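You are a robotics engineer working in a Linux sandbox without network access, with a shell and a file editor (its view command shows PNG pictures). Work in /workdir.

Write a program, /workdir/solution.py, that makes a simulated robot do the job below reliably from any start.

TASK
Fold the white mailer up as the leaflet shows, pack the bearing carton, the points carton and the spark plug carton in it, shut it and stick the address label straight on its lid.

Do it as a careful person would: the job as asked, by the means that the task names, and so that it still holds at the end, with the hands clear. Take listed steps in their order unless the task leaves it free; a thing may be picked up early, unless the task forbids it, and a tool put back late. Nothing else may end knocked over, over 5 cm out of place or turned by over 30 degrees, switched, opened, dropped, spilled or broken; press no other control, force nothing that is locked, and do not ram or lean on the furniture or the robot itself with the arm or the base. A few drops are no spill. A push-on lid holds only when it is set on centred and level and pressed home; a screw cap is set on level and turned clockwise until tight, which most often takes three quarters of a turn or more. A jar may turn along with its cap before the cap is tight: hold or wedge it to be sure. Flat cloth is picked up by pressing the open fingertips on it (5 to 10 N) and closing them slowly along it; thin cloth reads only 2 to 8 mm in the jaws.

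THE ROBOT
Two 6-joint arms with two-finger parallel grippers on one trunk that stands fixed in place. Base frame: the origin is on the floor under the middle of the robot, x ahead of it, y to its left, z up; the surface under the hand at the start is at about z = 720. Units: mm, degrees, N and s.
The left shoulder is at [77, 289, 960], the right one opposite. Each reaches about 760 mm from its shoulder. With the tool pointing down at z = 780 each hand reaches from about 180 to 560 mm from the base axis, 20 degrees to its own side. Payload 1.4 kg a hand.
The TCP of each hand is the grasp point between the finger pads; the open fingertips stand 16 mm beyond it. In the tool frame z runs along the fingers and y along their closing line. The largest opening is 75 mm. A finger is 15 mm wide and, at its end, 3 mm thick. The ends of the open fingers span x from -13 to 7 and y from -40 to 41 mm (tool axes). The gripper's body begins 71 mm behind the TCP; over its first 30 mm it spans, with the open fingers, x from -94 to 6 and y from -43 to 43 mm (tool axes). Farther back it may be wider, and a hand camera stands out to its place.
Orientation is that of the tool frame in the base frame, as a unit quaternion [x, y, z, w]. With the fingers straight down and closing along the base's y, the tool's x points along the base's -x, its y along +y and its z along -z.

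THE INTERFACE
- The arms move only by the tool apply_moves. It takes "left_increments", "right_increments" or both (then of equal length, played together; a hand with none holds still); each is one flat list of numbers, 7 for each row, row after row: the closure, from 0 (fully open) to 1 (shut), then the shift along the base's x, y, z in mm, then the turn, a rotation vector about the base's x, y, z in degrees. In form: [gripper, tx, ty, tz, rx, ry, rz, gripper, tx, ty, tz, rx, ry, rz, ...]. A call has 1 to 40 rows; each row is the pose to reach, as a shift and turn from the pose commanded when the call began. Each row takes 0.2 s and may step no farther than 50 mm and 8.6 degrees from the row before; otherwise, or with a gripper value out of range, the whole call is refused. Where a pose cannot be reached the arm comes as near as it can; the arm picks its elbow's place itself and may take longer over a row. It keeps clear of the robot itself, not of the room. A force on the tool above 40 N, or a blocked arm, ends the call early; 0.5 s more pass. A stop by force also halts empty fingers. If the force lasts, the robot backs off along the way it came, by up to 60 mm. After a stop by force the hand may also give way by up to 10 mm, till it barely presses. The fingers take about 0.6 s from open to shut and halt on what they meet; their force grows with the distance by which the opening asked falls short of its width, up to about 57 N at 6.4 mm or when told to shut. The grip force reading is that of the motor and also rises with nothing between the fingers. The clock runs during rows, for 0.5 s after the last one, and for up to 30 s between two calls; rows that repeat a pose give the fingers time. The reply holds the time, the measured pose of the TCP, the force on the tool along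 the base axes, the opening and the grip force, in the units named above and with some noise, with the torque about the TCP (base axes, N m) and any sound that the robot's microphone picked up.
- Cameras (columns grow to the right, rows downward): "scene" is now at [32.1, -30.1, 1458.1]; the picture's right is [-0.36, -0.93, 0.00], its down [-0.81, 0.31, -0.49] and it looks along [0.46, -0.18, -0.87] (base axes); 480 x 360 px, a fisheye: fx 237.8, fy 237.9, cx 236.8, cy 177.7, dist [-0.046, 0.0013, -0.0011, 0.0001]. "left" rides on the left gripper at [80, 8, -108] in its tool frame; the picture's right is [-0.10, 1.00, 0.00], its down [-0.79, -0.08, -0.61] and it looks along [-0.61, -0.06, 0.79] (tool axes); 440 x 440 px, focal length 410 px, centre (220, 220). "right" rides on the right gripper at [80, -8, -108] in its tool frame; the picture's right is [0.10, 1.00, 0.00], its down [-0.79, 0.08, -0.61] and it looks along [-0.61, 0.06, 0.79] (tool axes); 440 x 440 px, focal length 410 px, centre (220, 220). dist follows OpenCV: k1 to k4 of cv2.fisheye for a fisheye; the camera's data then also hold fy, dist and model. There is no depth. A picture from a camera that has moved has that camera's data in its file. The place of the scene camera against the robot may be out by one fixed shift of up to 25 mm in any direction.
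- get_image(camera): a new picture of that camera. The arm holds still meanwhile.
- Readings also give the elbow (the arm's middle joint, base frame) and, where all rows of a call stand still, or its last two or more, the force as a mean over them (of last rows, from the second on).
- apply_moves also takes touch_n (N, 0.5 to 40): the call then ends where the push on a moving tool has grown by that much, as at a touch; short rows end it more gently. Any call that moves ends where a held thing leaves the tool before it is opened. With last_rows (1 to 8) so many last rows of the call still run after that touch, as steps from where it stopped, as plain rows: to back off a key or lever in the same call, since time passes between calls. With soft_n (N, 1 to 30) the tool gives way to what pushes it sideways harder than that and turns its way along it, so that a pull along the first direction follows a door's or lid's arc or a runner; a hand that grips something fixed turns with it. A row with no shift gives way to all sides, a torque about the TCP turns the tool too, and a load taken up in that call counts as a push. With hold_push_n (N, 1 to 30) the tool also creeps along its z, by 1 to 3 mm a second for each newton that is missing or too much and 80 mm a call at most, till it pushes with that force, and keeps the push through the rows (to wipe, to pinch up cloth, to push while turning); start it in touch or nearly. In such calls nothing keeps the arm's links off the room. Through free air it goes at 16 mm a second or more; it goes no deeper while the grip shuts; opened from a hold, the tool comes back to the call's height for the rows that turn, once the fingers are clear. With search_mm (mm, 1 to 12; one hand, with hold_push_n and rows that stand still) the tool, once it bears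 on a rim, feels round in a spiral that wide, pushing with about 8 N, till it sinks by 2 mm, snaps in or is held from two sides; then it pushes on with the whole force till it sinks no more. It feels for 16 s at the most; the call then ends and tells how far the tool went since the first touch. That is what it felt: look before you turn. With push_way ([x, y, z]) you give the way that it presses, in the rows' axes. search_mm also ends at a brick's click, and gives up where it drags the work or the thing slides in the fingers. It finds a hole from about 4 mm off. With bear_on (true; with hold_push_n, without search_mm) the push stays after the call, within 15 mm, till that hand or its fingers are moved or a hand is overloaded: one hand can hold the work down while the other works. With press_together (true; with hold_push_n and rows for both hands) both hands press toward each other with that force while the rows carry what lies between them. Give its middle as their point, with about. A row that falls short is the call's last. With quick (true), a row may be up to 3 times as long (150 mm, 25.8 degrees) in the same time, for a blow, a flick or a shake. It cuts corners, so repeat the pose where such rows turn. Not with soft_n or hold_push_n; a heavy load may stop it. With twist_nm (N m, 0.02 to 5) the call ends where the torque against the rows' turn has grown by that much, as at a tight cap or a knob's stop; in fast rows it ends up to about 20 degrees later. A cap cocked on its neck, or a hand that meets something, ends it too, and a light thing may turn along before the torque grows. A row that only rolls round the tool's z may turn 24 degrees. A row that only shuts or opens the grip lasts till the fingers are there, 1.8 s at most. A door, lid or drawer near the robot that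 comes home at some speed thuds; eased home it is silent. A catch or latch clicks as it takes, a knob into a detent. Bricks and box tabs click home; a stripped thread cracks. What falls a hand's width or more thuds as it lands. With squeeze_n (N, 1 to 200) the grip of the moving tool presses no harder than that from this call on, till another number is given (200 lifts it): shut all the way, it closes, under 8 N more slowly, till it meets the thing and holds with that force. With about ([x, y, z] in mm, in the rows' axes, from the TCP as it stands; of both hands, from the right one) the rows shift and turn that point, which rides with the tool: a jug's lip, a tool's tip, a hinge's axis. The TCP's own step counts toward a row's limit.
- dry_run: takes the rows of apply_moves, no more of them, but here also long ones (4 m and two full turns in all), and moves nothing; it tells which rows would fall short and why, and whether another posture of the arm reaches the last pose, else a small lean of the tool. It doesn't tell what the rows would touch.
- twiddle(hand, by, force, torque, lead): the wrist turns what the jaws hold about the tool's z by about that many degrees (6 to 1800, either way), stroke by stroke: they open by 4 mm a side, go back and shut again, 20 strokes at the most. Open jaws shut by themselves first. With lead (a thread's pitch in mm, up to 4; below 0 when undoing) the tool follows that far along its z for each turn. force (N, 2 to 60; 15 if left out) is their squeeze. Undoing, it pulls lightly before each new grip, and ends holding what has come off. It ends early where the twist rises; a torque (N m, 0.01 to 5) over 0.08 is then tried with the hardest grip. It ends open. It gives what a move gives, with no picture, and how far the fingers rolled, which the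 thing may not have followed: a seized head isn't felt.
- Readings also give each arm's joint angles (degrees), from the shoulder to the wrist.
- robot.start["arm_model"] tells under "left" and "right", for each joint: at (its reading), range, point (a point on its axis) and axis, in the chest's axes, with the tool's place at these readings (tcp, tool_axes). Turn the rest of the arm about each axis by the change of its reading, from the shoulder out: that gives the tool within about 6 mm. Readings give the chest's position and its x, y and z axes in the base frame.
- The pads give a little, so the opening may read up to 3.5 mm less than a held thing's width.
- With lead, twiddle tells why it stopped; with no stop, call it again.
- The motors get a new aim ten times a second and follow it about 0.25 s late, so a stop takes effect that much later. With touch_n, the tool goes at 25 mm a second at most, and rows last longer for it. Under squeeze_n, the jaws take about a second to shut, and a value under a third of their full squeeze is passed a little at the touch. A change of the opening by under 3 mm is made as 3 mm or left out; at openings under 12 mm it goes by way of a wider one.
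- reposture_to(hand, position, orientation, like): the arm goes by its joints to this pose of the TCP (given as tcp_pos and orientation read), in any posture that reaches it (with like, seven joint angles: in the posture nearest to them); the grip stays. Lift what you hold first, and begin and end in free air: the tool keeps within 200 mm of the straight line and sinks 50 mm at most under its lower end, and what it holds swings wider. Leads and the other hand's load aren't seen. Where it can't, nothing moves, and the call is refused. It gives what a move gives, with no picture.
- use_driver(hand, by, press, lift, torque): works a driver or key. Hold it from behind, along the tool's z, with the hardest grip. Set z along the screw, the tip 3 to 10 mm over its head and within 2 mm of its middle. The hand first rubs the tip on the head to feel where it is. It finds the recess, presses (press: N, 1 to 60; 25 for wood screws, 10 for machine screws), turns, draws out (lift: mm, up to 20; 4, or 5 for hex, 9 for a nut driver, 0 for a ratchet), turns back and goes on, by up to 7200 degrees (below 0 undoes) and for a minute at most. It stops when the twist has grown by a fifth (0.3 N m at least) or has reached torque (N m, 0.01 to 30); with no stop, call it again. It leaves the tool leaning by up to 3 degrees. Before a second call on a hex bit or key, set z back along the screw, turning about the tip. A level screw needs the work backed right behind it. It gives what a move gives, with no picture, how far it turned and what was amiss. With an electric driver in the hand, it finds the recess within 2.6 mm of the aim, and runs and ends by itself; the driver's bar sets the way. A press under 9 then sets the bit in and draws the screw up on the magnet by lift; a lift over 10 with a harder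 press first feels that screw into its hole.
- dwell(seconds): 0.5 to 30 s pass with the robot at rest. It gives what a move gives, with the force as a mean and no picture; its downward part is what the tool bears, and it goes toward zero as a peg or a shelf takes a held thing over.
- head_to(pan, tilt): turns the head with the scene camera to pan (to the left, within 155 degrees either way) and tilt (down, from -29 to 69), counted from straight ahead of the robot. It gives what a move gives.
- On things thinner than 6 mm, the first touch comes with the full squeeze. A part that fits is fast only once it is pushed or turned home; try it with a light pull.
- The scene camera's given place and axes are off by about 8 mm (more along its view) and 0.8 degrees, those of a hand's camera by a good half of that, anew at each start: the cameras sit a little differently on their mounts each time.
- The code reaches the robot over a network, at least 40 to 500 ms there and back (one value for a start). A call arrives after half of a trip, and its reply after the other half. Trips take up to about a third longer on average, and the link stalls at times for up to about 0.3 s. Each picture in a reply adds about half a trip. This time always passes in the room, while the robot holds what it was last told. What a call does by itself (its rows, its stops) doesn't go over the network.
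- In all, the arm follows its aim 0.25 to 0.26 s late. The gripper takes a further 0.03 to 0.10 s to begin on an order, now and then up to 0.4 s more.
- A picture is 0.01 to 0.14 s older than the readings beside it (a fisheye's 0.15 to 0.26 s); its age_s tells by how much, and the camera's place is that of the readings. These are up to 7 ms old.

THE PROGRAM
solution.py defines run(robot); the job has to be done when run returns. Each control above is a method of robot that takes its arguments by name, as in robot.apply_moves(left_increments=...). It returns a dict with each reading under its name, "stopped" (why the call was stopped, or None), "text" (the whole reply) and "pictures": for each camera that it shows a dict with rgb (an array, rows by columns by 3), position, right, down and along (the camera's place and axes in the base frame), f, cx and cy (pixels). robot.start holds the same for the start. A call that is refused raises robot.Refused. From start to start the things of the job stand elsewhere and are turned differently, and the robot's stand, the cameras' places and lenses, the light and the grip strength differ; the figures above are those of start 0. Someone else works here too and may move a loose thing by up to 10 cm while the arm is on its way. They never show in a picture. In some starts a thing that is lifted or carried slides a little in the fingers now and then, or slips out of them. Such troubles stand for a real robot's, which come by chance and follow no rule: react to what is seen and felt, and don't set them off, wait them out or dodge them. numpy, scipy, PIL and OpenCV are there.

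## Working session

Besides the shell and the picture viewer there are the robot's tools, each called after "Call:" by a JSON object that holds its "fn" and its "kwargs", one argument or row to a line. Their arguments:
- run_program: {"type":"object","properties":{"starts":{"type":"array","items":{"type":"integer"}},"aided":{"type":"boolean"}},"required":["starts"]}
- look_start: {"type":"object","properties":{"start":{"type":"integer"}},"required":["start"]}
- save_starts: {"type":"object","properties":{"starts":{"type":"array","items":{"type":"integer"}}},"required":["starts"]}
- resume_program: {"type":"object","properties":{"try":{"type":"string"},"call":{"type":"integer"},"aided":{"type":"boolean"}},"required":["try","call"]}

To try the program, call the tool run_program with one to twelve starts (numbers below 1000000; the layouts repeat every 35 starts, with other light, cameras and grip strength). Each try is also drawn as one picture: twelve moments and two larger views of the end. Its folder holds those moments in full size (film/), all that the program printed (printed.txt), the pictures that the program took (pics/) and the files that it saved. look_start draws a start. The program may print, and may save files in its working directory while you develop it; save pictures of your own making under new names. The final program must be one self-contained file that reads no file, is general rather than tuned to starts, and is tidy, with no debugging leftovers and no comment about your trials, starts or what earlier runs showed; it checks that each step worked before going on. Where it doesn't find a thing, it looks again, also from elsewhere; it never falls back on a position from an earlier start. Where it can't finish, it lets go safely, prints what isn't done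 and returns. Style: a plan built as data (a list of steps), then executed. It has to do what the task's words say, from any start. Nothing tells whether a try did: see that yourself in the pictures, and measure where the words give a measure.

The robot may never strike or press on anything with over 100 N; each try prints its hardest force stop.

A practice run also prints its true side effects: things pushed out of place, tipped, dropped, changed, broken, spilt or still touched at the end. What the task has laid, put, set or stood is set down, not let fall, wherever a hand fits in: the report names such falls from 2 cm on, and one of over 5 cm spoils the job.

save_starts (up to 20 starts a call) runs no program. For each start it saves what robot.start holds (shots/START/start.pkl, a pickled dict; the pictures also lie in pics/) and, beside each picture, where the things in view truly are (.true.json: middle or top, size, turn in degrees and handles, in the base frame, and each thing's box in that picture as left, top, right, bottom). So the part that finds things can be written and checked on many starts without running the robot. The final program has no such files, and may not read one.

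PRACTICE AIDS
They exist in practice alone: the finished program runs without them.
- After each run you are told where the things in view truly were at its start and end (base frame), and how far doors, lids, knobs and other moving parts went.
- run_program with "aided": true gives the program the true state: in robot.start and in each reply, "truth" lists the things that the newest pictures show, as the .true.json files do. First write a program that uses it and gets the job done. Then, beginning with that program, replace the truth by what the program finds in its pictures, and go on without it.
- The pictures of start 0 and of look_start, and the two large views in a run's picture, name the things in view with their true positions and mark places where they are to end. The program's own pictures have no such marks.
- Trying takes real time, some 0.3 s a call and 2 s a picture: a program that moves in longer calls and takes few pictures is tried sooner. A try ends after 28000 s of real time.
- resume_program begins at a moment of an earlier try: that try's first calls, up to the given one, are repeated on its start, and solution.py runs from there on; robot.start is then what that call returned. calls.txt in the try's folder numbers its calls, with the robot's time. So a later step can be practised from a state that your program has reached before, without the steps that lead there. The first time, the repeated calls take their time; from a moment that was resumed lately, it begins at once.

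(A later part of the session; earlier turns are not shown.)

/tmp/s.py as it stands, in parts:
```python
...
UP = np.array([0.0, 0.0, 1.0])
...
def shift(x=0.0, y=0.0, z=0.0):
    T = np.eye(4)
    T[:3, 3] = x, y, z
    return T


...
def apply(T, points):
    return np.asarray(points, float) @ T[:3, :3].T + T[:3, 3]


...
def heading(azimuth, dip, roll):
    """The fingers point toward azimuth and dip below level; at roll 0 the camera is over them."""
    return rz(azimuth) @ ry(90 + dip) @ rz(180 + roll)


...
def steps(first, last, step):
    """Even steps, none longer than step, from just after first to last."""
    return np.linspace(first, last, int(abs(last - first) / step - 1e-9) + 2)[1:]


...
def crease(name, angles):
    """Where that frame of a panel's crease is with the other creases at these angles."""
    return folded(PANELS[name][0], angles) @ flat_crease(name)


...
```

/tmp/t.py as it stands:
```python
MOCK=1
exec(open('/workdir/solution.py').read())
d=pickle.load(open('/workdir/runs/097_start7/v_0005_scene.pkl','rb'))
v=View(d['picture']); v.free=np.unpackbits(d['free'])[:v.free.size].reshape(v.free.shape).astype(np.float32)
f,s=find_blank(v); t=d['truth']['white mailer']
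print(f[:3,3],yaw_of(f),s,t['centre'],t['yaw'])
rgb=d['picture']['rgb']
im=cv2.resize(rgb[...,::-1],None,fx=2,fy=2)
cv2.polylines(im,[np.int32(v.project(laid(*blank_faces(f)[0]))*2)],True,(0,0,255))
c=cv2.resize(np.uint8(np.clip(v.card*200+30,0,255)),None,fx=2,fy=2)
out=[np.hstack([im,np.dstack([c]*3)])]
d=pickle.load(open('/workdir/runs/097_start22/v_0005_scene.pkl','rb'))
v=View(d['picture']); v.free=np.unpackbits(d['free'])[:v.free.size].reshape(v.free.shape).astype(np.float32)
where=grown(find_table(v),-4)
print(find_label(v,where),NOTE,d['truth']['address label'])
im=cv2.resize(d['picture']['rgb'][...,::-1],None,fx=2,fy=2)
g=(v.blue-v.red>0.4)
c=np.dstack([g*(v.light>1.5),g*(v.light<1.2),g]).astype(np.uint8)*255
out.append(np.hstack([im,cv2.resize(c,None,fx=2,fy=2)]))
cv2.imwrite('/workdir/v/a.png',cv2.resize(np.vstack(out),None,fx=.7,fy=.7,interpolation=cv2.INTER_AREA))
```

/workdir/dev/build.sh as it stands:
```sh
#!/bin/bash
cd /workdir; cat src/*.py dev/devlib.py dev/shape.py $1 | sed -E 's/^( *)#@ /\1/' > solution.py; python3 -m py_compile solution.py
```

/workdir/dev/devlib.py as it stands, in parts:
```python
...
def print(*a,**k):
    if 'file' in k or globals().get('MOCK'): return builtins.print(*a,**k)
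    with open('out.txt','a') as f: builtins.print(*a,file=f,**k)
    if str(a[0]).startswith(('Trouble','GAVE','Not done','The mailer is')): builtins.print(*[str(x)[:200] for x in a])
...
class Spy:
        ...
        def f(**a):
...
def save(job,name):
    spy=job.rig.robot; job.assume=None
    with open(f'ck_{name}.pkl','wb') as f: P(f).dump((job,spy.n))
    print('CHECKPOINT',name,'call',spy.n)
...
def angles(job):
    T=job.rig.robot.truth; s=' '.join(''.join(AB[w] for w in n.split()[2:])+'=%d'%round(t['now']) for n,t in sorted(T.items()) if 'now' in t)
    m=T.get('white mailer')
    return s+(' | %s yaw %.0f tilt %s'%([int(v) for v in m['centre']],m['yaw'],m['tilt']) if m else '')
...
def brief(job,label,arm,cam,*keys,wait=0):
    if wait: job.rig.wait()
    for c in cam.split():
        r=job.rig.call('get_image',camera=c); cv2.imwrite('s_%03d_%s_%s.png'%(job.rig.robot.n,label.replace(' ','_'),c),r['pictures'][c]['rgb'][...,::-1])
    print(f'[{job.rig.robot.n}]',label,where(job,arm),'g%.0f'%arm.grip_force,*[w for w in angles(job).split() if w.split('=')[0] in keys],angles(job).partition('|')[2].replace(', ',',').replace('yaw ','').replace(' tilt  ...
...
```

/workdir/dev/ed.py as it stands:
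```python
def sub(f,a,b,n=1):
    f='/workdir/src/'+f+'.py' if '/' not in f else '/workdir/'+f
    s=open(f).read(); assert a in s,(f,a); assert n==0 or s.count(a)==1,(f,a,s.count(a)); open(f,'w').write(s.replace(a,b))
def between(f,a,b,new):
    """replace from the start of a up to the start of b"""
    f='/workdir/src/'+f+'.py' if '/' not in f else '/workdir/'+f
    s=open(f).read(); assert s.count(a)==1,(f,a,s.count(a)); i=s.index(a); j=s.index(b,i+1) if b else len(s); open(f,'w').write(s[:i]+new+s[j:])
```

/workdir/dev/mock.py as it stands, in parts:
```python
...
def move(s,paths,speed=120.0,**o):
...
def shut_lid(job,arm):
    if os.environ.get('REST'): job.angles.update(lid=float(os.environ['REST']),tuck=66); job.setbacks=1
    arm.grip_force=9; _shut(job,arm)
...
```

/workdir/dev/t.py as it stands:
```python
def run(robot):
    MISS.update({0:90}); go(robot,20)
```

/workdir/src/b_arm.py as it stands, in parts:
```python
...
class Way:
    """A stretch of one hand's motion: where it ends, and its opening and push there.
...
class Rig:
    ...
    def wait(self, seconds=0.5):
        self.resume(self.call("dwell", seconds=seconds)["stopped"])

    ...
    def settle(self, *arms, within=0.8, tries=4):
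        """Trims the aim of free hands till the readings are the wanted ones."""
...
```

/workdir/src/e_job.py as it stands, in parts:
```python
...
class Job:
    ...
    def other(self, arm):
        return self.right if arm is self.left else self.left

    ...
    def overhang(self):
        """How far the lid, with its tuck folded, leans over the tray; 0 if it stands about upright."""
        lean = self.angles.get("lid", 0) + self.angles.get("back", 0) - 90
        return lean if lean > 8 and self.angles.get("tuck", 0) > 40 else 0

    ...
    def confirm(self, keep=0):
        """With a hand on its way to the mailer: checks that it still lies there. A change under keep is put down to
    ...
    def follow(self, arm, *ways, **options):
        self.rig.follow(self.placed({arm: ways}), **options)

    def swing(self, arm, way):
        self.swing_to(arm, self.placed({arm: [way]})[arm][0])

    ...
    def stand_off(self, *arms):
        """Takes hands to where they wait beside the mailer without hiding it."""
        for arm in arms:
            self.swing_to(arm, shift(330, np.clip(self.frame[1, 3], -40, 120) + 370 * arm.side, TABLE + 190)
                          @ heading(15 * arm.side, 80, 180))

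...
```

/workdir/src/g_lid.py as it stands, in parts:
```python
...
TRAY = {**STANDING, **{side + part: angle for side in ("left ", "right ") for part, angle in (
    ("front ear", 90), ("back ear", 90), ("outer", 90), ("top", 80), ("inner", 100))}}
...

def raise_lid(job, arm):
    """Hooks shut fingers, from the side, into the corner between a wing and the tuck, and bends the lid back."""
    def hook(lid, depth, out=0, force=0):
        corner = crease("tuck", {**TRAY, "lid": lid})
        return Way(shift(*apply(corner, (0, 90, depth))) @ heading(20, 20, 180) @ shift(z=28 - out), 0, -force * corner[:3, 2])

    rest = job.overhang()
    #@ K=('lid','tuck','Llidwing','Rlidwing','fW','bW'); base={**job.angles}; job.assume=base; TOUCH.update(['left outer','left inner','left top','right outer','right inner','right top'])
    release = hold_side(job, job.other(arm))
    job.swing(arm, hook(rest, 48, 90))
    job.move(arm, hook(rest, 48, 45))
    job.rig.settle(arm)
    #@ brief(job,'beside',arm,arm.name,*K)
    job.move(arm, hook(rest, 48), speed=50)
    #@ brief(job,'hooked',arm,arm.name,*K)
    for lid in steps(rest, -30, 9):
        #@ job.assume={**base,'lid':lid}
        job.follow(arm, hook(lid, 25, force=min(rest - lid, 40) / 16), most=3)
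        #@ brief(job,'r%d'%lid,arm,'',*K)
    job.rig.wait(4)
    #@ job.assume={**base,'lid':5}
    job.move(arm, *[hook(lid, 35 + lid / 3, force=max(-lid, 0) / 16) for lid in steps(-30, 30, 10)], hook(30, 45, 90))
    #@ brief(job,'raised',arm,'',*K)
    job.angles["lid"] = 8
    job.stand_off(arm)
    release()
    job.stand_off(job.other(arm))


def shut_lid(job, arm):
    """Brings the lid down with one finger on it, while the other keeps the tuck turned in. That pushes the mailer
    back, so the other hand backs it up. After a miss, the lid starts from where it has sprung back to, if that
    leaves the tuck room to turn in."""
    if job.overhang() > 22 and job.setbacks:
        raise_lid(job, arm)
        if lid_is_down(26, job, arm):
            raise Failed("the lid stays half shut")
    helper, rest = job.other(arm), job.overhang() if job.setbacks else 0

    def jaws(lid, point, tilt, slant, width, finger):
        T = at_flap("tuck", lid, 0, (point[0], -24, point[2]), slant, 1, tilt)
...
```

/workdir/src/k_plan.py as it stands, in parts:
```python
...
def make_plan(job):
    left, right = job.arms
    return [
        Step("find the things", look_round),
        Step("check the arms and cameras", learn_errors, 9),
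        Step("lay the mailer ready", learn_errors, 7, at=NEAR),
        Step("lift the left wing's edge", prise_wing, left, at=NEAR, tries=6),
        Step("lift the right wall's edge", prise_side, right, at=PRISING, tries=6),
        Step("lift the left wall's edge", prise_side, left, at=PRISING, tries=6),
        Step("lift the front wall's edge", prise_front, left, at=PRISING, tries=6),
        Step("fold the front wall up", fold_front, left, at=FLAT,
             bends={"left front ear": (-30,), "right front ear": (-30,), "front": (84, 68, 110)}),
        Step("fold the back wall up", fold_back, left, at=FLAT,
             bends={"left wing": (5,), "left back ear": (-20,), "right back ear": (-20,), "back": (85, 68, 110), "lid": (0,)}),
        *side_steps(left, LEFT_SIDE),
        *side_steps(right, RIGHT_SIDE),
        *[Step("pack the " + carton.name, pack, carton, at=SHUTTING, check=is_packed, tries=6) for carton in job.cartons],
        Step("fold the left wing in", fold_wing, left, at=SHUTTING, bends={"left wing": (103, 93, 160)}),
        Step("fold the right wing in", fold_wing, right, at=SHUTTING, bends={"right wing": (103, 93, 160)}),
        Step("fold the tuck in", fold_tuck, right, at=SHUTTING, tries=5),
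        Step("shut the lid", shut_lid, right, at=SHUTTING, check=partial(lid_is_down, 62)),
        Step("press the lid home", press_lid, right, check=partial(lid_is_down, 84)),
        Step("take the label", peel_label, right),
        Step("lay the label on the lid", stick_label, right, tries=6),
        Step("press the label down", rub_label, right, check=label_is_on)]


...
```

```bash
cd /workdir/dev; python3 - <<'E'
from ed import *
between('g_lid','def raise_lid(job, arm):','def shut_lid(job, arm):','''def raise_lid(job, arm):
    """Hooks shut fingers, from the side, into the corner between a wing and the tuck, and bends the lid back. The
    other hand holds the mailer down by its side wall meanwhile."""
    def hook(lid, depth=46, out=0, force=0):
        corner = crease("tuck", {**TRAY, "lid": lid})
        return Way(shift(*apply(corner, (0, 90, depth))) @ heading(5, 28, 30) @ shift(z=22 - out), 0, -force * corner[:3, 2])

    def on_wall(off, force=0):
        return Way(shift(-92 - off / 2, -28, 66 + off) @ heading(0, 30, 180), 46, -force * UP, loose=UP * bool(force))

    helper, rest = job.other(arm), job.overhang() + 3
    #@ K=('lid','tuck','Llidwing','Rlidwing','fW','bW'); base={**job.angles,'lid':rest}; job.assume=base; TOUCH.update(['left outer','left inner','left top','right outer','right inner','right top'])
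    job.swing(helper, on_wall(60))
    job.swing(arm, hook(rest, out=90))
    job.confirm()
    job.move(helper, on_wall(10))
    job.rig.settle(helper)
    job.follow(helper, on_wall(0, 3), on_wall(0, 6), on_wall(0, 9), most=3, speed=40)
    #@ brief(job,'held',helper,helper.name,*K)
    job.move(arm, hook(rest, out=40))
    job.rig.settle(arm)
    #@ brief(job,'beside',arm,arm.name,*K)
    job.move(arm, hook(rest), speed=50)
    #@ brief(job,'hooked',arm,arm.name,*K)
    for lid in steps(rest, -30, 9):
        #@ job.assume={**base,'lid':lid}
        job.follow(arm, hook(lid, 30, force=min(rest - lid, 40) / 16), most=3)
        #@ brief(job,'r%d'%lid,arm,'',*K)
    job.rig.wait(4)
    #@ job.assume=lambda s:{**base,'lid':min(-30+50*s,5)}
    job.move(arm, *[hook(lid, 40 + lid / 3, force=max(-lid, 0) / 16) for lid in steps(-30, 15, 9)], speed=80)
    #@ job.assume={**base,'lid':10}
    job.move(arm, hook(15, out=90))
    job.move(helper, on_wall(0), on_wall(60), speed=60)
    #@ brief(job,'raised',arm,'',*K)
    job.angles["lid"] = 10
    job.stand_off(arm, helper)


''')
sub('k_plan','check=partial(lid_is_down, 62)),','check=partial(lid_is_down, 62), tries=5),')
E
cd ..; sed -n '/def raise_lid/,/def shut_lid/p' src/g_lid.py | tail -5; dev/build.sh dev/t.py; REST=49 V=2 python3 -u dev/mock.py 14 19 19 2>&1 | cut -c1-260
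```

```text
    job.angles["lid"] = 10
    job.stand_off(arm, helper)


def shut_lid(job, arm):
#### layout 14 [(362, 130, -88), (410, 140, -76), (410, 140, -76), (415, 10, -90), (395, 70, -88), (440, 0, -90)]
  == 19 shut the lid
    raise_lid2277: [l left front ear:f2@3 3] [l left wing:f1@-0 3]
    raise_lid2286: [r right wing:f1@13 2] [r tuck:f1@26 4]
    raise_lid2286: [r right wing:f1@13 1] [r tuck:f1@26 2]
    raise_lid2286: [r right wing:f1@11 1] [r tuck:f1@26 1]
    raise_lid2286: [r right wing:f1@11 0] [r tuck:f1@26 0]
    raise_lid2286: [r tuck:f1@26 0] [r right wing:f1@9 0] [r right wing:f2@11 0]
    raise_lid2286: [r tuck:f1@26 0] [r right wing:f2@9 0] [r right wing:f1@13 -0]
    raise_lid2286: [r tuck:f1@26 0] [r right wing:f2@11 0]
    raise_lid2286: [r tuck:f1@26 0] [r right wing:f2@11 1]
    raise_lid2286: [r tuck:f1@26 0] [r right wing:f2@11 1]
    raise_lid2286: [r right wing:f2@11 1] [r tuck:f1@26 0]
    shut_lid2304/raise_lid2290: [r tuck:f1@22 -1] [r right wing:f2@14 0]
    shut_lid2304/raise_lid2293: [l left front ear:f2@3 3]
   rest 10
    shut_lid2349: [l back:f2@-0 0] [l left wing:f1@61 5]
    shut_lid2352/backed2334: [l back:f2@-0 0]
    shut_lid2352/backed2334: [l back:f2@-0 0]
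    shut_lid2352/backed2334: [l back:f2@-0 0]
    shut_lid2352/backed2334: [l back:f2@-0 0]
    shut_lid2352/backed2334: [l back:f2@-0 0]
    shut_lid2352/backed2334: [l back:f2@-0 0]
    shut_lid2352/backed2334: [l back:f2@-0 0]
    shut_lid2352/backed2334: [l back:f2@-0 0]
    shut_lid2352/backed2334: [l back:f2@-0 0]
    shut_lid2352/backed2334: [l back:f2@-0 0]
    shut_lid2352/backed2334: [l back:f2@-0 0]
    shut_lid2361/backed2334: [l back:f2@-0 0]
    shut_lid2361/backed2334: [l back:f2@-0 0]
    shut_lid2361/backed2334: [l back:f2@-0 0]
    shut_lid2361/backed2334: [l back:f2@-0 0]
    shut_lid2361/backed2334: [l back:f2@-0 0]
    shut_lid2361/backed2334: [l back:f2@-0 0]
    shut_lid2361/backed2334: [l back:f2@-0 0]
    do2597/shut_lid2363: [l back:f2@-0 0]
   7 s
```

```bash
cd /workdir; sed -i 's/shift(-92 - off \/ 2, -28, 66 + off)/shift(-92 - off \/ 2, -25, 66 + off)/' src/g_lid.py; dev/build.sh dev/t.py
```

```text
(no output)
```

Call:
{"fn": "resume_program", "kwargs": {
  "try": "111_start155",
  "call": 1405,
  "aided": true
}}

```text
start 155: the program ran to its end; ended at 2622 s after 229 calls; force stops 0; side effects: none; picture: runs/116_start155/film.png
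truly, at the start (base frame, mm): white mailer middle [412.0, 12.0, 721.0], turned -93.0 degrees; bearing carton middle [687.0, 134.0, 729.0], turned 5.0 degrees; white mailer inside top [416.0, 12.0, 723.0], turned -93.0 degrees; points carton middle [349.0, -274.0, 730.0], turned 176.0 degrees; spark plug carton middle [585.0, 192.0, 732.0], turned 161.0 degrees; address label middle [531.0, -385.0, 795.0], turned -126.0 degrees; white mailer right front ear middle [315.0, -110.0, 721.0], turned to -0.0 degrees (shut 90.0, open 0.0); white mailer right wall top middle [403.0, -156.0, 721.0], turned to 0.0 degrees (shut 90.0, open 0.0); white mailer right outer wall middle [405.0, -122.0, 721.0], turned to 0.0 degrees (shut 90.0, open 0.0); white mailer right inner wall middle [401.0, -189.0, 721.0], turned to 0.0 degrees (shut 90.0, open 0.0); white mailer front wall middle [321.0, 17.0, 721.0], turned to 0.0 degrees (shut 90.0, open 0.0); white mailer right back ear middle [496.0, -120.0, 721.0], turned to 0.0 degrees (shut 90.0, open 0.0); white mailer left inner wall middle [423.0, 213.0, 721.0], turned to 0.0 degrees (shut 90.0, open 0.0); white mailer back wall middle [504.0, 7.0, 721.0], turned to -0.0 degrees (shut 90.0, open 0.0); white mailer left wall top middle [422.0, 179.0, 721.0], turned to 0.0 degrees (shut 90.0, open 0.0); white mailer left front ear middle [329.0, 144.0, 721.0], turned to -0.0 degrees (shut 90.0, open 0.0)
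truly, at the end (base frame, mm): address label middle [531.0, -385.0, 795.0], turned -126.0 degrees; label feeder middle [561.0, -408.0, 757.0], turned -126.0 degrees; white mailer right wall top middle [440.0, -101.0, 783.0], turned to 78.2 degrees (shut 90.0, open 0.0); white mailer left wall top middle [463.0, 98.0, 783.0], turned to 90.2 degrees (shut 90.0, open 0.0); white mailer right outer wall middle [440.0, -104.0, 752.0], turned to 89.7 degrees (shut 90.0, open 0.0); white mailer right inner wall middle [441.0, -97.0, 754.0], turned to 101.0 degrees (shut 90.0, open 0.0); white mailer left outer wall middle [463.0, 101.0, 752.0], turned to 89.6 degrees (shut 90.0, open 0.0); white mailer left lid wing middle [462.0, 85.0, 758.0], turned to 103.1 degrees (shut 90.0, open 0.0); white mailer front wall middle [390.0, 6.0, 752.0], turned to 89.4 degrees (shut 90.0, open 0.0); white mailer tuck flap middle [393.0, 5.0, 751.0], turned to 88.3 degrees (shut 90.0, open 0.0); white mailer lid middle [452.0, -1.0, 780.0], turned to 91.2 degrees (shut 90.0, open 0.0); white mailer back wall middle [512.0, -8.0, 752.0], turned to 91.0 degrees (shut 90.0, open 0.0)
truly, parts that move: white mailer right front ear turns from 90 (shut) to 0 (open) degrees: -0 at the start, -0 to 89.6 on the way, 89.6 at the end; white mailer right wall top turns from 90 (shut) to 0 (open) degrees: 0 at the start, 0 to 78.3 on the way, 78.2 at the end; white mailer right outer wall turns from 90 (shut) to 0 (open) degrees: 0 at the start, 0 to 89.7 on the way, 89.7 at the end; white mailer right inner wall turns from 90 (shut) to 0 (open) degrees: 0 at the start, 0 to 101 on the way, 101 at the end; white mailer front wall turns from 90 (shut) to 0 (open) degrees: 0 at the start, 0 to 90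 on the way, 89.4 at the end; white mailer right back ear turns from 90 (shut) to 0 (open) degrees: 0 at the start, 0 to 0 on the way, 0 at the end; white mailer left inner wall turns from 90 (shut) to 0 (open) degrees: 0 at the start, 0 to 92.3 on the way, 89.1 at the end; white mailer back wall turns from 90 (shut) to 0 (open) degrees: -0 at the start, -0 to 91.3 on the way, 91 at the end
Trouble as I tried to shut the lid: it isn't seen to be done.
```

```bash
cd /workdir; cut -c1-230 runs/116_start155/out.txt | tail -75
```

```text
   plain 0.15
Trouble as I tried to shut the lid: it isn't seen to be done.
[1472] trouble l [-369.7 -109.9  189.8] F[-0.1  1.8  0.4] w75 r [ 368.6 -116.3  193.2] F[ 0.1  0.5 -0.7] w66 | fW=90 lid=46 RWtop=78 tuck=64 | [444, 3, 721] yaw -90 tilt 0
[1484] at [444.   5.] -89.6 share 0.94 err [0.3 2.5 0.4]
[1487] lid seen at 42 l [-149.7   -2.3  118.3] F[-1.1 -2.5 -0.2] w75 g0 LWtop=87 lid=46 RWtop=78 tuck=64  [444,3,721] -90
   plain 0.18
[1491] at [444.   5.] -89.6 share 0.93 err [0.5 2.1 0.4]
[1495] at [444.   5.] -89.7 share 0.94 err [-0.   1.9  0.3] Ltop=80/87 Lin=100/92
[1508] held l [-91.9 -23.4  69.5] F[-3.5  0.8 14.2] w46 g0 fW=90 Llidwing=103 lid=46 Rlidwing=103 tuck=64  [444,3,721] -90
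[1518] beside r [105.7 -58.4 118.3] F[-0.6 -1.   0.6] w0 g41 fW=90 Llidwing=103 lid=46 Rlidwing=103  [444,3,721] -90
[1520] hooked r [ 70.8 -58.6 101.3] F[0.4 0.6 0.9] w0 g40 Llidwing=103 lid=46 Rlidwing=103 tuck=64  [444,3,721] -90
[1521] r38 r [ 69.9 -32.3 129.7] F[-0.7 -1.  -1. ] w0 g40 Llidwing=103 lid=38 Rlidwing=105 tuck=64  [444,3,721] -90
[1522] r29 r [ 69.8 -21.  143.7] F[-0.8 -1.  -0.7] w0 g40 fW=90 Llidwing=103 lid=29 Rlidwing=104 tuck=64  [444,3,721] -90
[1523] r21 r [ 71.   -4.7 157.6] F[-0.  -1.5  0.1] w0 g40 fW=90 Llidwing=103 lid=23 Rlidwing=104 tuck=60  [444,3,721] -90
[1524] r12 r [ 71.2   9.3 165.2] F[ 0.7 -3.2  1.3] w0 g40 fW=90 Llidwing=103 lid=15 Rlidwing=103 tuck=60  [444,3,721] -90
[1525] r4 r [ 71.2  26.3 171.2] F[-0.6 -2.5  1.4] w0 g40 bW=89 fW=90 Llidwing=103 lid=6 Rlidwing=103 tuck=60  [444,3,721] -90
[1526] r-4 r [ 70.6  42.8 175.5] F[-0.8 -3.4  2.8] w0 g40 bW=89 fW=90 Llidwing=103 lid=-2 Rlidwing=103 tuck=60  [444,3,721] -90
[1527] r-12 r [ 70.8  61.1 177.1] F[-1.2 -3.3  2.4] w0 g41 bW=89 fW=90 Llidwing=103 lid=-12 Rlidwing=103 tuck=60  [444,3,721] -90
[1528] r-21 r [ 70.6  80.3 175.3] F[ 0.4 -3.5  1.8] w0 g40 bW=89 fW=90 Llidwing=103 lid=-22 Rlidwing=103 tuck=60  [444,3,721] -90
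[1529] r-30 r [ 70.5  98.2 170. ] F[-0.5 -2.7  1.8] w0 g40 bW=89 fW=90 Llidwing=103 lid=-32 Rlidwing=103 tuck=60  [444,3,721] -90
[1533] raised r [150.5 -19.5 195.2] F[-0.2 -0.5 -0.6] w0 g40 fW=90 Llidwing=103 lid=0 Rlidwing=97 tuck=60  [444,3,721] -90
[1537] at [445.   8.] -89.4 share 0.88 err [1.4 4.9 0.6] Ltop=80/90 Lin=100/89 Rwing=103/97 tuck=69/60
[1540] lid seen at 0 l [-152.2   -2.7  120.6] F[-1.3 -2.5  0. ] w75 g0 LWtop=90 lid=1 RWtop=78 tuck=63  [444,3,721] -90
   plain -0.72
   rest 0
[1545] at [446.   8.] -89.5 share 0.87 err [1.8 4.5 0.5] Ltop=80/90 Lin=100/89 Rwing=103/97
[1555] before r [-22.   69.6 220.3] F[-0.  -1.3 -1.5] w58 g0 bW=89 fW=90 Llidwing=103 lid=1 tuck=63  [444,3,721] -90
[1556] t58 r [-22.5  69.  213.5] F[-1.6  3.2  1. ] w58 g0 bW=89 fW=90 Llidwing=103 lid=1 tuck=63  [444,3,721] -90
[1557] t60 r [-23.9  52.1 199.7] F[-0.7  2.9  1.4] w58 g0 bW=90 fW=90 Llidwing=103 lid=7 tuck=65  [444,3,721] -90
[1559] t62 r [-24.   40.  197.7] F[-1.   3.1  0.7] w58 g0 bW=90 fW=90 Llidwing=103 lid=10 tuck=65  [444,3,721] -90
[1560] t66 r [-22.8  32.4 193.5] F[-1.1  3.3  1.2] w58 g0 bW=90 fW=90 Llidwing=103 lid=15 tuck=65  [444,3,721] -90
[1561] t71 r [-21.1  25.6 186.2] F[-1.   2.1  1.6] w58 g0 bW=90 fW=90 Llidwing=103 lid=20 tuck=68  [444,3,721] -90
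[1562] t77 r [-21.4  23.8 183.1] F[ 0.4 -1.8  0.9] w58 g0 bW=90 fW=90 Llidwing=103 lid=20 tuck=72  [444,3,721] -90
[1563] t83 r [-19.6  21.3 174.7] F[ 1.4 -2.9  1.1] w58 g0 bW=90 fW=90 Llidwing=103 lid=22 tuck=80  [444,3,721] -90
[1564] t89 r [-19.1  17.  166.5] F[ 2.4 -3.7  1.4] w55 g0 bW=90 fW=90 Llidwing=103 lid=24 tuck=86  [444,3,721] -90
[1565] t95 r [-26.4  23.  163.2] F[ 2.5 -3.6  1.4] w55 g0 bW=90 fW=90 Llidwing=103 lid=26 tuck=87  [452,8,721] -92
[1566] t101 r [-24.9  20.9 157.1] F[ 1.3 -4.   0.9] w51 g0 bW=90 fW=90 Llidwing=103 lid=27 tuck=88  [460,8,721] -95
[1567] t107 r [-25.5  24.  150.2] F[ 0.8 -3.8  1.2] w48 g0 bW=90 fW=90 Llidwing=103 lid=29 tuck=89  [469,7,721] -99
[1569] t113 r [-25.7  26.8 149.4] F[ 2.  -4.7  2.6] w45 g1 bW=90 fW=90 Llidwing=103 lid=28 tuck=94  [469,7,721] -99
[1571] t113 r [-25.7  26.8 149.7] F[ 1.4 -3.6  2. ] w45 g1 bW=90 fW=90 Llidwing=103 lid=28 tuck=93  [469,7,721] -99
[1575] backed l [-27.2  93.5  65.5] F[-1.1  6.2  2.3] w0 g37 bW=91 fW=90 Llidwing=103 lid=31 tuck=106  [464,2,721] -99
[1575]     r [-21.3  21.  148.5] F[-0.4 -1.9  3.8] w31 g2 
   [1576] STOP stopped in row 1 (right hand): the held thing left the tool; the commanded pose is now the measured one
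   stop dev ('l', array([ 1.5,  0.3,  1.9,  4. ,  1. , -0.1]), array([32.,  6.]), array([14., 70., 49., 43., 44., 22.])) ('r', array([-0.6,  2.4, -0.5, -0.6,  2. , -0.7]), array([24.,  2.]), array([ 31.,  64.,  31.,  76.,  54., -5
[1579] a20 r [-23.7   1.8 139. ] F[-3.2  0.   6. ] w29 g2 bW=91 fW=90 Llidwing=103 lid=44 tuck=89  [464,2,721] -99
[1582] a27 r [-23.3  -5.  131.2] F[-2.6 -2.2  4.5] w26 g3 bW=91 fW=90 Llidwing=103 lid=49 tuck=95  [464,2,721] -99
[1585] a33 r [-23.2  -6.5 131.4] F[-2.  -2.9  5.1] w24 g3 bW=91 fW=90 Llidwing=103 lid=49 tuck=102  [464,2,721] -99
[1586] a40 r [-23.  -10.5 126.7] F[-1.9 -3.6  4.3] w24 g2 bW=91 fW=90 Llidwing=103 lid=52 tuck=102  [464,2,721] -99
[1587] a46 r [-23.5 -15.4 119.4] F[-2.  -4.5  4.3] w24 g2 bW=91 fW=90 Llidwing=103 lid=57 tuck=102  [464,2,721] -99
[1588] a53 r [-23.4 -19.  113.9] F[-1.2 -4.8  3.7] w24 g3 bW=91 fW=90 Llidwing=103 lid=61 tuck=102  [464,2,721] -99
[1589] a59 r [-23.6 -21.2 111.5] F[ 1.  -7.   5.5] w24 g2 bW=91 fW=90 Llidwing=103 lid=62 tuck=102  [464,2,721] -99
[1591] a66 r [-27.1 -21.4 102.9] F[-0.6 -5.8  3.7] w24 g1 bW=91 fW=90 Llidwing=103 lid=64 tuck=111  [464,2,721] -99
[1594] turned r [-22.5 -35.3  88.8] F[ 0.4 -3.   2. ] w23 g0 bW=91 fW=90 Llidwing=103 lid=75 tuck=101  [454,-1,721] -97
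[1595] p70 r [-14.4 -52.3  80.2] F[-0.6  2.1 -0.6] w66 g0 bW=91 fW=90 Llidwing=103 lid=77 tuck=100  [452,-2,721] -96
[1596] p74 r [-14.7 -53.4  75.6] F[1.3 1.3 2.2] w66 g0 bW=91 fW=90 Llidwing=103 lid=79 tuck=99  [452,-2,721] -96
[1598] p78 r [-16.9 -55.5  71.3] F[0.8 1.6 2.2] w66 g0 bW=91 fW=90 Llidwing=103 lid=81 tuck=97  [452,-2,721] -96
[1599] p83 r [-18.9 -58.2  63.8] F[1.9 0.6 3.2] w66 g0 bW=91 fW=89 Llidwing=103 lid=86 tuck=94  [452,-2,721] -96
[1600] p88 r [-19.4 -59.7  54.2] F[1.2 0.6 2. ] w66 g1 bW=91 fW=89 Llidwing=103 lid=91 tuck=89  [452,-2,721] -96
[1601] p90 r [-19.9 -59.5  53.7] F[ 2.7 -1.3  7.7] w66 g0 bW=91 fW=89 Llidwing=103 lid=91 tuck=89  [452,-2,721] -96
[1608] at [453.   3.] -96.7 share 0.92 err [0.8 4.3 0.3] Ltop=80/90 lid=85/91 tuck=95/88
[1608] at [453.   2.] -96.8 share 0.93 err [0.7 3.1 0.2] Ltop=80/90 lid=72/91 tuck=100/88
[1611] lid seen at 90 l [-149.7   -2.5  120.3] F[-0.9 -2.9 -0.3] w75 g0 LWtop=90 lid=91 RWtop=78 tuck=88 
   plain 0.91
   lean ('left', np.float64(3.1282090561430476))
   load ('left', np.float64(7.5), np.float64(2.5))
CHECKPOINT s19 call 1612
== 20 press the lid home 03:30:26 {'apply_moves': 270, 'dwell': 38, 'get_image': 13, 'reposture_to': 2} cpu 10
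[1614] at [453.   2.] -96.7 share 0.93  Ltop=80/90
[1617] at [453.   2.] -96.9 share 0.90  Ltop=80/90
[1626] home r [ 29.9 -39.6  61.1] F[ 0.6 -0.5 12.7] w0 g41 lid=91 tuck=88 
[1630] at [453.   2.] -96.7 share 0.93  Ltop=80/90
[1633] lid seen at 90 l [-149.6   -2.5  119.6] F[-0.7 -2.6 -0.1] w75 g0 LWtop=90 lid=91 RWtop=78 tuck=88 
   plain 0.91
   load ('right', np.float64(0.8), np.float64(1.2))
CHECKPOINT s20 call 1634
```

```bash
cd /workdir; cut -c1-200 runs/116_start155/out.txt | head -36; for r in 109 110 111; do for d in runs/${r}_*; do echo "$d $(grep -E '\] (before|t71|t95|t113|backed|a59|a66|a6[0-9]) [rl]' $d/out.txt | grep 'tuck=' | tail -7| sed -E 's/^\[[0-9]+\] ([a-z0-9]+) .* lid=(-?[0-9]+).*tuck=([0-9]+) +\[([0-9]+),.*\] (-?[0-9]+)/\1:\2\/\3@\4,\5/' | cut -c1-24 | tr '\n' ' ')"; done; done
```

```text
RESUMED (0.0, '111_start155', 's18')
== 19 shut the lid 03:24:54 {} cpu 1
[1409] at [439.   6.] -88.0 share 0.89 err [ 1.2  2.4 -0. ]
   rest 0
[1413] at [439.   7.] -88.1 share 0.91 err [ 1.2  2.6 -0.1] lid=-9/-1 Ltop=75/87
[1423] before r [-22.3  68.6 220. ] F[ 0.1 -2.5 -1.2] w58 g0 bW=89 fW=90 lid=-1 tuck=54  [438,4,721] -88
[1424] t58 r [-21.9  66.8 209.5] F[-0.9  0.7  1.1] w58 g0 bW=89 fW=90 lid=0 tuck=56  [438,4,721] -88
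[1425] t60 r [-25.7  53.5 204.5] F[-0.7  2.5  1.2] w58 g0 bW=90 fW=90 lid=4 tuck=62  [438,4,721] -88
[1427] t62 r [-24.7  43.7 202. ] F[-1.8  2.5  1.7] w58 g0 bW=91 fW=90 lid=7 tuck=62  [438,4,721] -88
[1428] t66 r [-23.3  35.9 197.3] F[-1.5  3.3  1.4] w58 g0 bW=91 fW=90 lid=10 tuck=67  [438,4,721] -88
[1429] t71 r [-23.3  27.  190.2] F[-0.6  1.5  2.5] w58 g0 bW=91 fW=90 lid=13 tuck=76  [438,4,721] -88
[1430] t77 r [-23.7  25.6 184.5] F[ 0.9 -1.2  1.8] w58 g0 bW=91 fW=90 lid=13 tuck=80  [438,4,721] -88
[1431] t83 r [-22.8  24.  177.5] F[ 0.6 -1.1  2.5] w58 g0 bW=91 fW=90 lid=16 tuck=85  [438,4,721] -88
[1432] t89 r [-22.2  18.1 167.9] F[ 0.8 -3.3  3.4] w55 g0 bW=91 fW=90 lid=19 tuck=91  [438,4,721] -88
[1433] t95 r [-21.7  15.1 161.9] F[ 0.8 -3.7  2.8] w55 g1 bW=91 fW=90 lid=21 tuck=92  [438,4,721] -88
[1434] t101 r [-21.4  15.7 158.6] F[ 1.5 -4.4  3.4] w51 g1 bW=91 fW=90 lid=20 tuck=99  [438,4,721] -88
[1435] t107 r [-21.8  17.9 153.7] F[ 2.7 -5.1  3.2] w48 g1 bW=91 fW=90 lid=20 tuck=109  [438,4,721] -88
[1437] t113 r [-21.3  20.3 151.2] F[ 2.2 -4.1  5.4] w46 g2 bW=91 fW=90 lid=19 tuck=115  [438,4,721] -88
[1439] t113 r [-21.7  19.7 150.7] F[ 1.8 -1.3  5.7] w46 g2 bW=91 fW=90 lid=19 tuck=115  [438,4,721] -88
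[1443] backed l [-28.7  69.3  42.9] F[ 0.   3.3 -0.8] w0 g40 bW=91 fW=90 Llidwing=103 lid=18 tuck=116  [438,4,721] -88
[1443]     r [-21.5  15.4 152. ] F[ 2.8 -4.1  6.6] w35 g16 
[1444] a20 r [-23.    8.4 151. ] F[0.9 1.3 7.6] w35 g12 bW=91 fW=90 Llidwing=103 lid=21 tuck=116  [438,4,721] -88
[1445] a27 r [-21.9  -0.8 145.3] F[ 1.2 -0.6  8.1] w35 g12 bW=91 fW=90 Llidwing=103 lid=27 tuck=116  [438,4,721] -88
[1446] a33 r [-20.6  -9.5 137.7] F[ 1.6 -2.2  7.5] w35 g12 bW=91 fW=90 Llidwing=103 lid=34 tuck=116  [438,4,721] -88
[1447] a40 r [-21.3 -15.7 129.9] F[ 0.2 -3.4  4.7] w34 g10 bW=91 fW=90 Llidwing=103 lid=40 tuck=116  [439,6,721] -88
[1448] a46 r [-23.  -21.4 122.1] F[ 1.4 -4.   5.7] w34 g7 bW=91 fW=90 Llidwing=103 lid=45 tuck=115  [440,7,721] -89
   [1449] STOP stopped in row 5 (right hand): the held thing left the tool; the commanded pose is now the measured one
   stop dev ('l', array([-1.6, -0.9, -4.1,  6.4, -1. , -3. ]), array([30.,  1.]), array([14., 71., 49., 48., 45., 21.])) ('r', array([-0.5,  0.4,  0.2, -0.7,  2.1, -1. ]), array([12.,  2.]), array([ 4
[1453] f58 r [-16.  -38.8 119.8] F[0.4 3.4 1. ] w66 g0 bW=91 fW=90 Llidwing=103 lid=50 tuck=73  [443,4,721] -90
[1454] f66 r [-17.1 -47.2 107.5] F[-0.1  3.4  1. ] w66 g0 bW=91 fW=90 Llidwing=103 lid=59 tuck=69  [443,4,721] -90
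[1455] f74 r [-21.7 -58.7  94.2] F[-0.3  2.4  1.4] w66 g0 bW=91 fW=90 Llidwing=103 lid=69 tuck=69  [443,4,721] -90
[1456] f82 r [-22.5 -63.3  80.7] F[0.  0.7 3. ] w66 g1 bW=91 fW=90 Llidwing=103 lid=76 tuck=69  [443,4,721] -90
[1457] f90 r [-22.8 -64.9  66. ] F[ 1.3 -0.   3.6] w66 g0 bW=91 fW=90 Llidwing=103 lid=84 tuck=64  [443,4,721] -90
[1464] at [445.   6.] -89.7 share 0.94 err [0.5 2.6 0.3] lid=85/46 Ltop=75/87 tuck=95/64
[1464] at [444.   5.] -89.6 share 0.95 err [0.4 2.  0.4] Lin=100/92 Ltop=80/87
[1467] lid seen at 42 l [-150.3   -1.7  120.5] F[-0.9 -2.5 -0.2] w75 g0 LWtop=87 lid=46 RWtop=78 tuck=64  [444,3,721] -90
runs/109_start115 t71:12/80@448,-90 t95:17/98@448,-90 t113:10/115@448,-90 t113:13/115@448,-90 backed:21/112@447,-90 a59:63/115@449,-89 a66:70/115@450,-88 
runs/109_start139 
runs/109_start47 
runs/109_start48 t71:13/79@447,-89 t95:19/94@447,-89 t113:19/115@447,-89 t113:19/115@447,-89 backed:22/115@447,-89 a59:62/115@449,-89 a66:67/115@449,-89 
runs/109_start49 
runs/109_start51 t71:13/81@444,-88 t95:15/99@444,-88 t113:10/115@444,-88 t113:10/115@444,-88 backed:22/115@443,-88 a59:65/115@443,-88 a66:71/115@444,-88 
runs/109_start53 t71:13/79@437,-87 t95:18/95@437,-87 t113:19/115@437,-87 t113:19/115@437,-87 backed:18/116@437,-87 a59:59/115@440,-90 a66:65/115@440,-90 
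runs/109_start55 t71:15/74@443,-87 t95:19/95@443,-87 t113:17/115@443,-87 t113:17/115@443,-87 backed:17/116@443,-87 a59:65/115@443,-87 a66:71/115@443,-87 
runs/109_start56 t71:12/78@433,-89 t95:20/94@433,-89 t113:19/115@433,-89 t113:21/115@433,-89 backed:22/116@433,-89 a59:62/115@433,-89 a66:68/115@435,-90 
runs/109_start59 t71:13/78@439,-87 t95:20/95@439,-87 t113:19/115@439,-87 t113:18/115@439,-87 backed:19/116@439,-87 a59:64/115@440,-87 a66:70/115@440,-87 
runs/109_start60 t71:13/80@445,-88 t95:18/94@445,-88 t113:17/115@445,-88 t113:19/115@445,-88 backed:24/115@445,-88 a59:69/115@447,-88 a66:75/115@447,-88 
runs/109_start68 t71:13/77@436,-87 t95:20/94@436,-87 t113:19/115@436,-87 t113:21/115@436,-87 backed:21/115@435,-87 a59:60/115@435,-87 a66:67/115@435,-87 
runs/110_start47 
runs/111_start140 t71:12/80@434,-89 t95:17/95@434,-89 t113:10/115@434,-89 t113:10/115@434,-89 backed:16/115@434,-89 a59:60/115@434,-89 a66:68/115@434,-89 
runs/111_start141 t71:14/78@443,-88 t95:17/95@443,-88 t113:16/115@443,-88 t113:16/115@443,-88 backed:18/115@442,-88 a59:61/115@443,-88 a66:67/115@443,-88 
runs/111_start142 t71:13/79@444,-89 t95:17/96@444,-89 t113:12/115@444,-89 t113:12/115@444,-89 backed:18/115@444,-89 a59:61/115@444,-89 a66:67/115@444,-89 
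runs/111_start143 t71:12/80@438,-89 t95:16/96@438,-89 t113:10/115@438,-89 t113:10/115@438,-89 backed:18/115@435,-89 a59:63/115@437,-88 a66:71/115@440,-86 
runs/111_start144 t71:11/82@446,-90 t95:17/95@446,-90 t113:12/115@446,-90 t113:12/115@446,-90 backed:17/115@445,-90 a59:61/115@445,-90 a66:68/115@446,-90 
runs/111_start145 t71:12/80@443,-89 t95:17/96@443,-89 t113:14/115@443,-89 t113:14/115@443,-89 backed:20/116@443,-89 a59:62/115@443,-89 a66:67/115@444,-89 
runs/111_start146 t71:12/80@436,-88 t95:18/97@436,-88 t113:11/115@436,-88 t113:11/115@436,-88 backed:17/111@436,-88 a59:64/115@440,-86 a66:70/115@443,-84 
runs/111_start147 t71:13/80@433,-88 t95:18/97@433,-88 t113:17/115@435,-89 t113:17/115@435,-89 backed:18/116@435,-89 a59:60/116@435,-89 a66:66/116@435,-89 
runs/111_start148 t71:13/80@441,-90 t95:17/96@441,-90 t113:12/115@441,-90 t113:12/115@441,-90 backed:15/115@440,-90 a59:64/115@443,-88 a66:71/115@445,-87 
runs/111_start149 t71:12/78@434,-87 t95:19/94@434,-87 t113:18/115@434,-87 t113:18/115@434,-87 backed:15/115@434,-87 a59:61/115@434,-87 a66:67/115@434,-87 
runs/111_start151 t71:14/76@430,-89 t95:22/92@430,-89 t113:19/112@430,-89 t113:21/115@430,-89 backed:21/116@430,-89 a59:66/115@432,-89 a66:73/115@433,-89 
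runs/111_start155 t71:12/77@438,-88 t95:20/94@438,-88 t113:18/115@438,-88 t113:19/115@438,-88 backed:18/116@438,-88 a59:58/115@440,-90 a66:65/115@440,-90 
```

```bash
cd /workdir; ls runs/112_start1037 runs/112_start1037/film; head -3 runs/112_start1037/calls.txt | cut -c1-400; cat runs/112_start1037/printed.txt; grep -n "left the tool" runs/112_start1037/calls.txt | cut -c1-220; grep -n "left the tool" runs/112_start1047/calls.txt | cut -c1-220; cat runs/112_start1047/printed.txt
```

```text
runs/112_start1037:
calls.txt
film
film.png
pics
printed.txt
solution.py

runs/112_start1037/film:
00_0s.png
01_620s.png
02_1077s.png
03_1600s.png
04_1813s.png
05_1958s.png
06_2081s.png
07_2221s.png
08_2358s.png
09_2529s.png
10_2660s.png
11_2721s.png
1 1.4 s head_to
2 4.8 s apply_moves
3 7.8 s apply_moves
Trouble as I tried to lay the mailer ready: the points carton isn't in the fingers.
Trouble as I tried to pack the bearing carton: the bearing carton isn't where it was.
Trouble as I tried to pack the spark plug carton: the spark plug carton isn't in the fingers.
Trouble as I tried to fold the tuck in: a move was cut short: stopped in row 3 (right hand): the arm was blocked; the commanded pose is now the measured one.
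Trouble as I tried to shut the lid: it isn't seen to be done.
Trouble as I tried to shut the lid: the lid has sprung back half way, and the tuck isn't in.
Trouble as I tried to shut the lid: the lid has sprung back half way, and the tuck isn't in.
Not done: shut the lid; press the lid home; take the label; lay the label on the lid; press the label down.
Trouble as I tried to press the lid home: the mailer has been moved.
Trouble as I tried to press the lid home: the mailer has been moved.
Trouble as I tried to press the lid home: the mailer has been moved.
Not done: press the lid home; take the label; lay the label on the lid; press the label down.
```

```bash
cd /workdir; cat dev/strip.py; ls runs/112_start1037/pics | grep scene | grep png | tail -32 | tr '\n' ' '; echo; ls runs/112_start1047/pics | grep png | tail -32 | tr '\n' ' '; tail -150 runs/112_start1047/calls.txt | awk '{printf "%s:%s:%s ",$1,$2,substr($4,1,3)}'
```

```text
import sys,glob,re
from PIL import Image, ImageDraw
run=sys.argv[1]; lo=int(sys.argv[2]); hi=int(sys.argv[3]) if len(sys.argv)>3 else 99999
fs=sorted(glob.glob('runs/%s/pics/*.png'%run),key=lambda f:int(re.search(r'/(\d+)_',f[len('runs/')+len(run):]).group(1)))
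out=[]
for f in fs:
    n=int(f.split('/')[-1].split('_')[0])
    if lo<=n<=hi:
        im=Image.open(f).convert('RGB')
        if 'scene' in f: im=im.crop((150,100,310,260)).resize((400,400),Image.LANCZOS)
        else: im=im.resize((400,400))
        ImageDraw.Draw(im).text((3,3),f.split('/')[-1],fill='yellow'); out.append(im)
C=4; R=(len(out)+C-1)//C
S=Image.new('RGB',(400*C,400*R))
for i,im in enumerate(out): S.paste(im,(400*(i%C),400*(i//C)))
S.save('v/a.png'); print(len(out))
400_scene.png 423_scene.png 426_scene.png 429_scene.png 452_scene.png 455_scene.png 458_scene.png 470_scene.png 512_scene.png 516_scene.png 519_scene.png 530_scene.png 596_scene.png 600_scene.png 603_scene.png 626_scene.png 629_scene.png 641_scene.png 715_scene.png 719_scene.png 722_scene.png 734_scene.png 820_scene.png 824_scene.png 827_scene.png 848_scene.png 851_scene.png 863_scene.png 911_scene.png 915_scene.png 918_scene.png 930_scene.png 
404_scene.png 407_scene.png 419_scene.png 464_scene.png 468_scene.png 471_scene.png 478_scene.png 544_scene.png 548_scene.png 551_scene.png 577_scene.png 580_scene.png 592_scene.png 666_scene.png 670_scene.png 673_scene.png 685_scene.png 755_scene.png 759_scene.png 762_scene.png 787_scene.png 790_scene.png 802_scene.png 849_scene.png 853_scene.png 856_scene.png 868_scene.png 947_scene.png 951_scene.png 954_scene.png 972_scene.png 979_left.png 1257:2244.8:app 1258:2246.0:dwe 1259:2246.8:app 1260:2248.0:dwe 1261:2249.1:app 1262:2250.2:dwe 1263:2252.7:app 1264:2253.9:dwe 1265:2255.8:app 1266:2256.9:dwe 1267:2257.1:get 1268:2266.4:app 1269:2267.7:app 1270:2268.8:dwe 1271:2269.7:app 1272:2270.9:dwe 1273:2271.7:app 1274:2272.9:dwe 1275:2273.8:app 1276:2274.9:dwe 1277:2275.8:app 1278:2278.3:app 1279:2279.4:app 1280:2280.6:dwe 1281:2281.7:app 1282:2282.9:app 1283:2284.2:app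 1284:2285.5:app 1285:2286.8:app 1286:2288.1:app 1287:2289.3:app 1288:2290.6:app 1289:2291.9:app 1290:2293.4:app 1291:2294.9:app 1292:2303.6:dwe 1293:2306.6:app 1294:2307.7:app 1295:2308.9:dwe 1296:2310.4:app 1297:2315.9:app 1298:2317.8:app 1299:2318.8:app 1300:2320.0:dwe 1301:2321.5:app 1302:2325.6:app 1303:2327.0:dwe 1304:2327.1:get 1305:2330.8:app 1306:2332.9:app 1307:2334.1:dwe 1308:2334.3:get 1309:2343.2:app 1310:2350.3:app 1311:2351.5:dwe 1312:2351.7:get 1313:2353.3:app 1314:2354.5:dwe 1315:2355.4:app 1316:2356.6:dwe 1317:2357.4:app 1318:2358.6:dwe 1319:2359.4:app 1320:2360.6:dwe 1321:2361.5:app 1322:2362.4:app 1323:2363.6:app 1324:2364.7:app 1325:2365.8:app 1326:2366.7:app 1327:2367.8:app 1328:2368.9:app 1329:2370.7:app 1330:2372.2:app 1331:2373.9:app 1332:2376.4:app 1333:2378.7:app 1334:2380.5:app 1335:2383.2:app 1336:2384.1:app 1337:2385.3:dwe 1338:2386.4:app 1339:2388.5:app 1340:2390.1:app 1341:2391.6:app 1342:2392.9:app 1343:2394.1:app 1344:2395.4:app 1345:2396.7:app 1346:2399.8:app 1347:2402.1:app 1348:2403.9:app 1349:2405.7:app 1350:2408.0:app 1351:2410.4:app 1352:2411.3:rep 1353:2416.6:app 1354:2417.5:rep 1355:2425.0:app 1356:2426.2:dwe 1357:2426.4:get 1358:2433.9:app 1359:2435.1:dwe 1360:2435.2:get 1361:2440.9:app 1362:2442.0:dwe 1363:2442.2:get 1364:2448.6:app 1365:2449.8:dwe 1366:2449.9:get 1367:2451.8:app 1368:2452.7:app 1369:2453.8:app 1370:2454.9:dwe 1371:2457.2:app 1372:2460.3:app 1373:2461.4:app 1374:2462.6:dwe 1375:2465.2:app 1376:2471.5:app 1377:2472.6:dwe 1378:2472.8:get 1379:2480.4:app 1380:2481.6:dwe 1381:2481.7:get 1382:2483.7:app 1383:2484.7:app 1384:2485.7:app 1385:2486.9:dwe 1386:2489.4:app 1387:2490.9:app 1388:2492.0:app 1389:2493.2:dwe 1390:2495.7:app 1391:2502.2:app 1392:2503.4:dwe 1393:2503.5:get 1394:2511.9:app 1395:2513.1:dwe 1396:2513.2:get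 1397:2515.2:app 1398:2516.1:app 1399:2517.1:app 1400:2518.3:dwe 1401:2520.8:app 1402:2522.4:app 1403:2523.4:app 1404:2524.6:dwe 1405:2526.9:app 1406:2534.2:app 
```

```bash
cd /workdir; ls runs/112_start1047/pics | grep png | sort -n | tail -22 | tr '\n' ' '; echo; ls runs/112_start1037/pics | grep png | sort -n | tail -28 | tr '\n' ' '; python3 - <<'E'
from PIL import Image, ImageDraw
import glob,re
out=[]
for run,lo,hi in (('112_start1047',1304,1360),('112_start1037',1400,9999)):
    fs=sorted(glob.glob('runs/%s/pics/*scene.png'%run),key=lambda f:int(f.split('/')[-1].split('_')[0]))
    fs=[f for f in fs if lo<=int(f.split('/')[-1].split('_')[0])<=hi]
    print(run,[f.split('/')[-1] for f in fs])
E
```

```text
1131_scene.png 1134_scene.png 1148_scene.png 1213_scene.png 1217_scene.png 1220_scene.png 1234_scene.png 1299_scene.png 1303_scene.png 1306_scene.png 1317_scene.png 1354_scene.png 1358_scene.png 1362_scene.png 1407_scene.png 1410_left.png 1413_scene.png 1416_scene.png 1428_scene.png 1431_scene.png 1443_scene.png 1446_scene.png 
1240_scene.png 1243_scene.png 1262_scene.png 1265_scene.png 1268_scene.png 1282_scene.png 1346_scene.png 1350_scene.png 1353_scene.png 1367_scene.png 1431_scene.png 1435_scene.png 1438_scene.png 1452_scene.png 1483_scene.png 1486_scene.png 1500_scene.png 1537_scene.png 1541_scene.png 1545_scene.png 1595_scene.png 1598_left.png 1611_scene.png 1614_left.png 1618_scene.png 1630_scene.png 1633_left.png 1637_scene.png 112_start1047 ['1306_scene.png', '1317_scene.png', '1354_scene.png', '1358_scene.png']
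112_start1037 ['1431_scene.png', '1435_scene.png', '1438_scene.png', '1452_scene.png', '1483_scene.png', '1486_scene.png', '1500_scene.png', '1537_scene.png', '1541_scene.png', '1545_scene.png', '1595_scene.png', '1611_scene.png', '1618_scene.png', '1630_scene.png', '1637_scene.png']
```

```bash
cd /workdir; python3 - <<'E'
from PIL import Image, ImageDraw
fs=['112_start1047/pics/%d_scene.png'%n for n in (1354,1358,1362,1407)]+['112_start1037/pics/%d_scene.png'%n for n in (1537,1541,1545,1595)]
S=Image.new('RGB',(1600,800))
for i,f in enumerate(fs):
    im=Image.open('runs/'+f).convert('RGB').crop((170,110,300,240)).resize((400,400),Image.LANCZOS); d=ImageDraw.Draw(im); d.text((3,3),f,fill='yellow')
    for k in range(0,400,50): d.line((0,k,400,k),fill=(255,0,0),width=1) if k%100==0 else None
    S.paste(im,(400*(i%4),400*(i//4)))
S.save('v/a.png')
E
```

```text
(no output)
```

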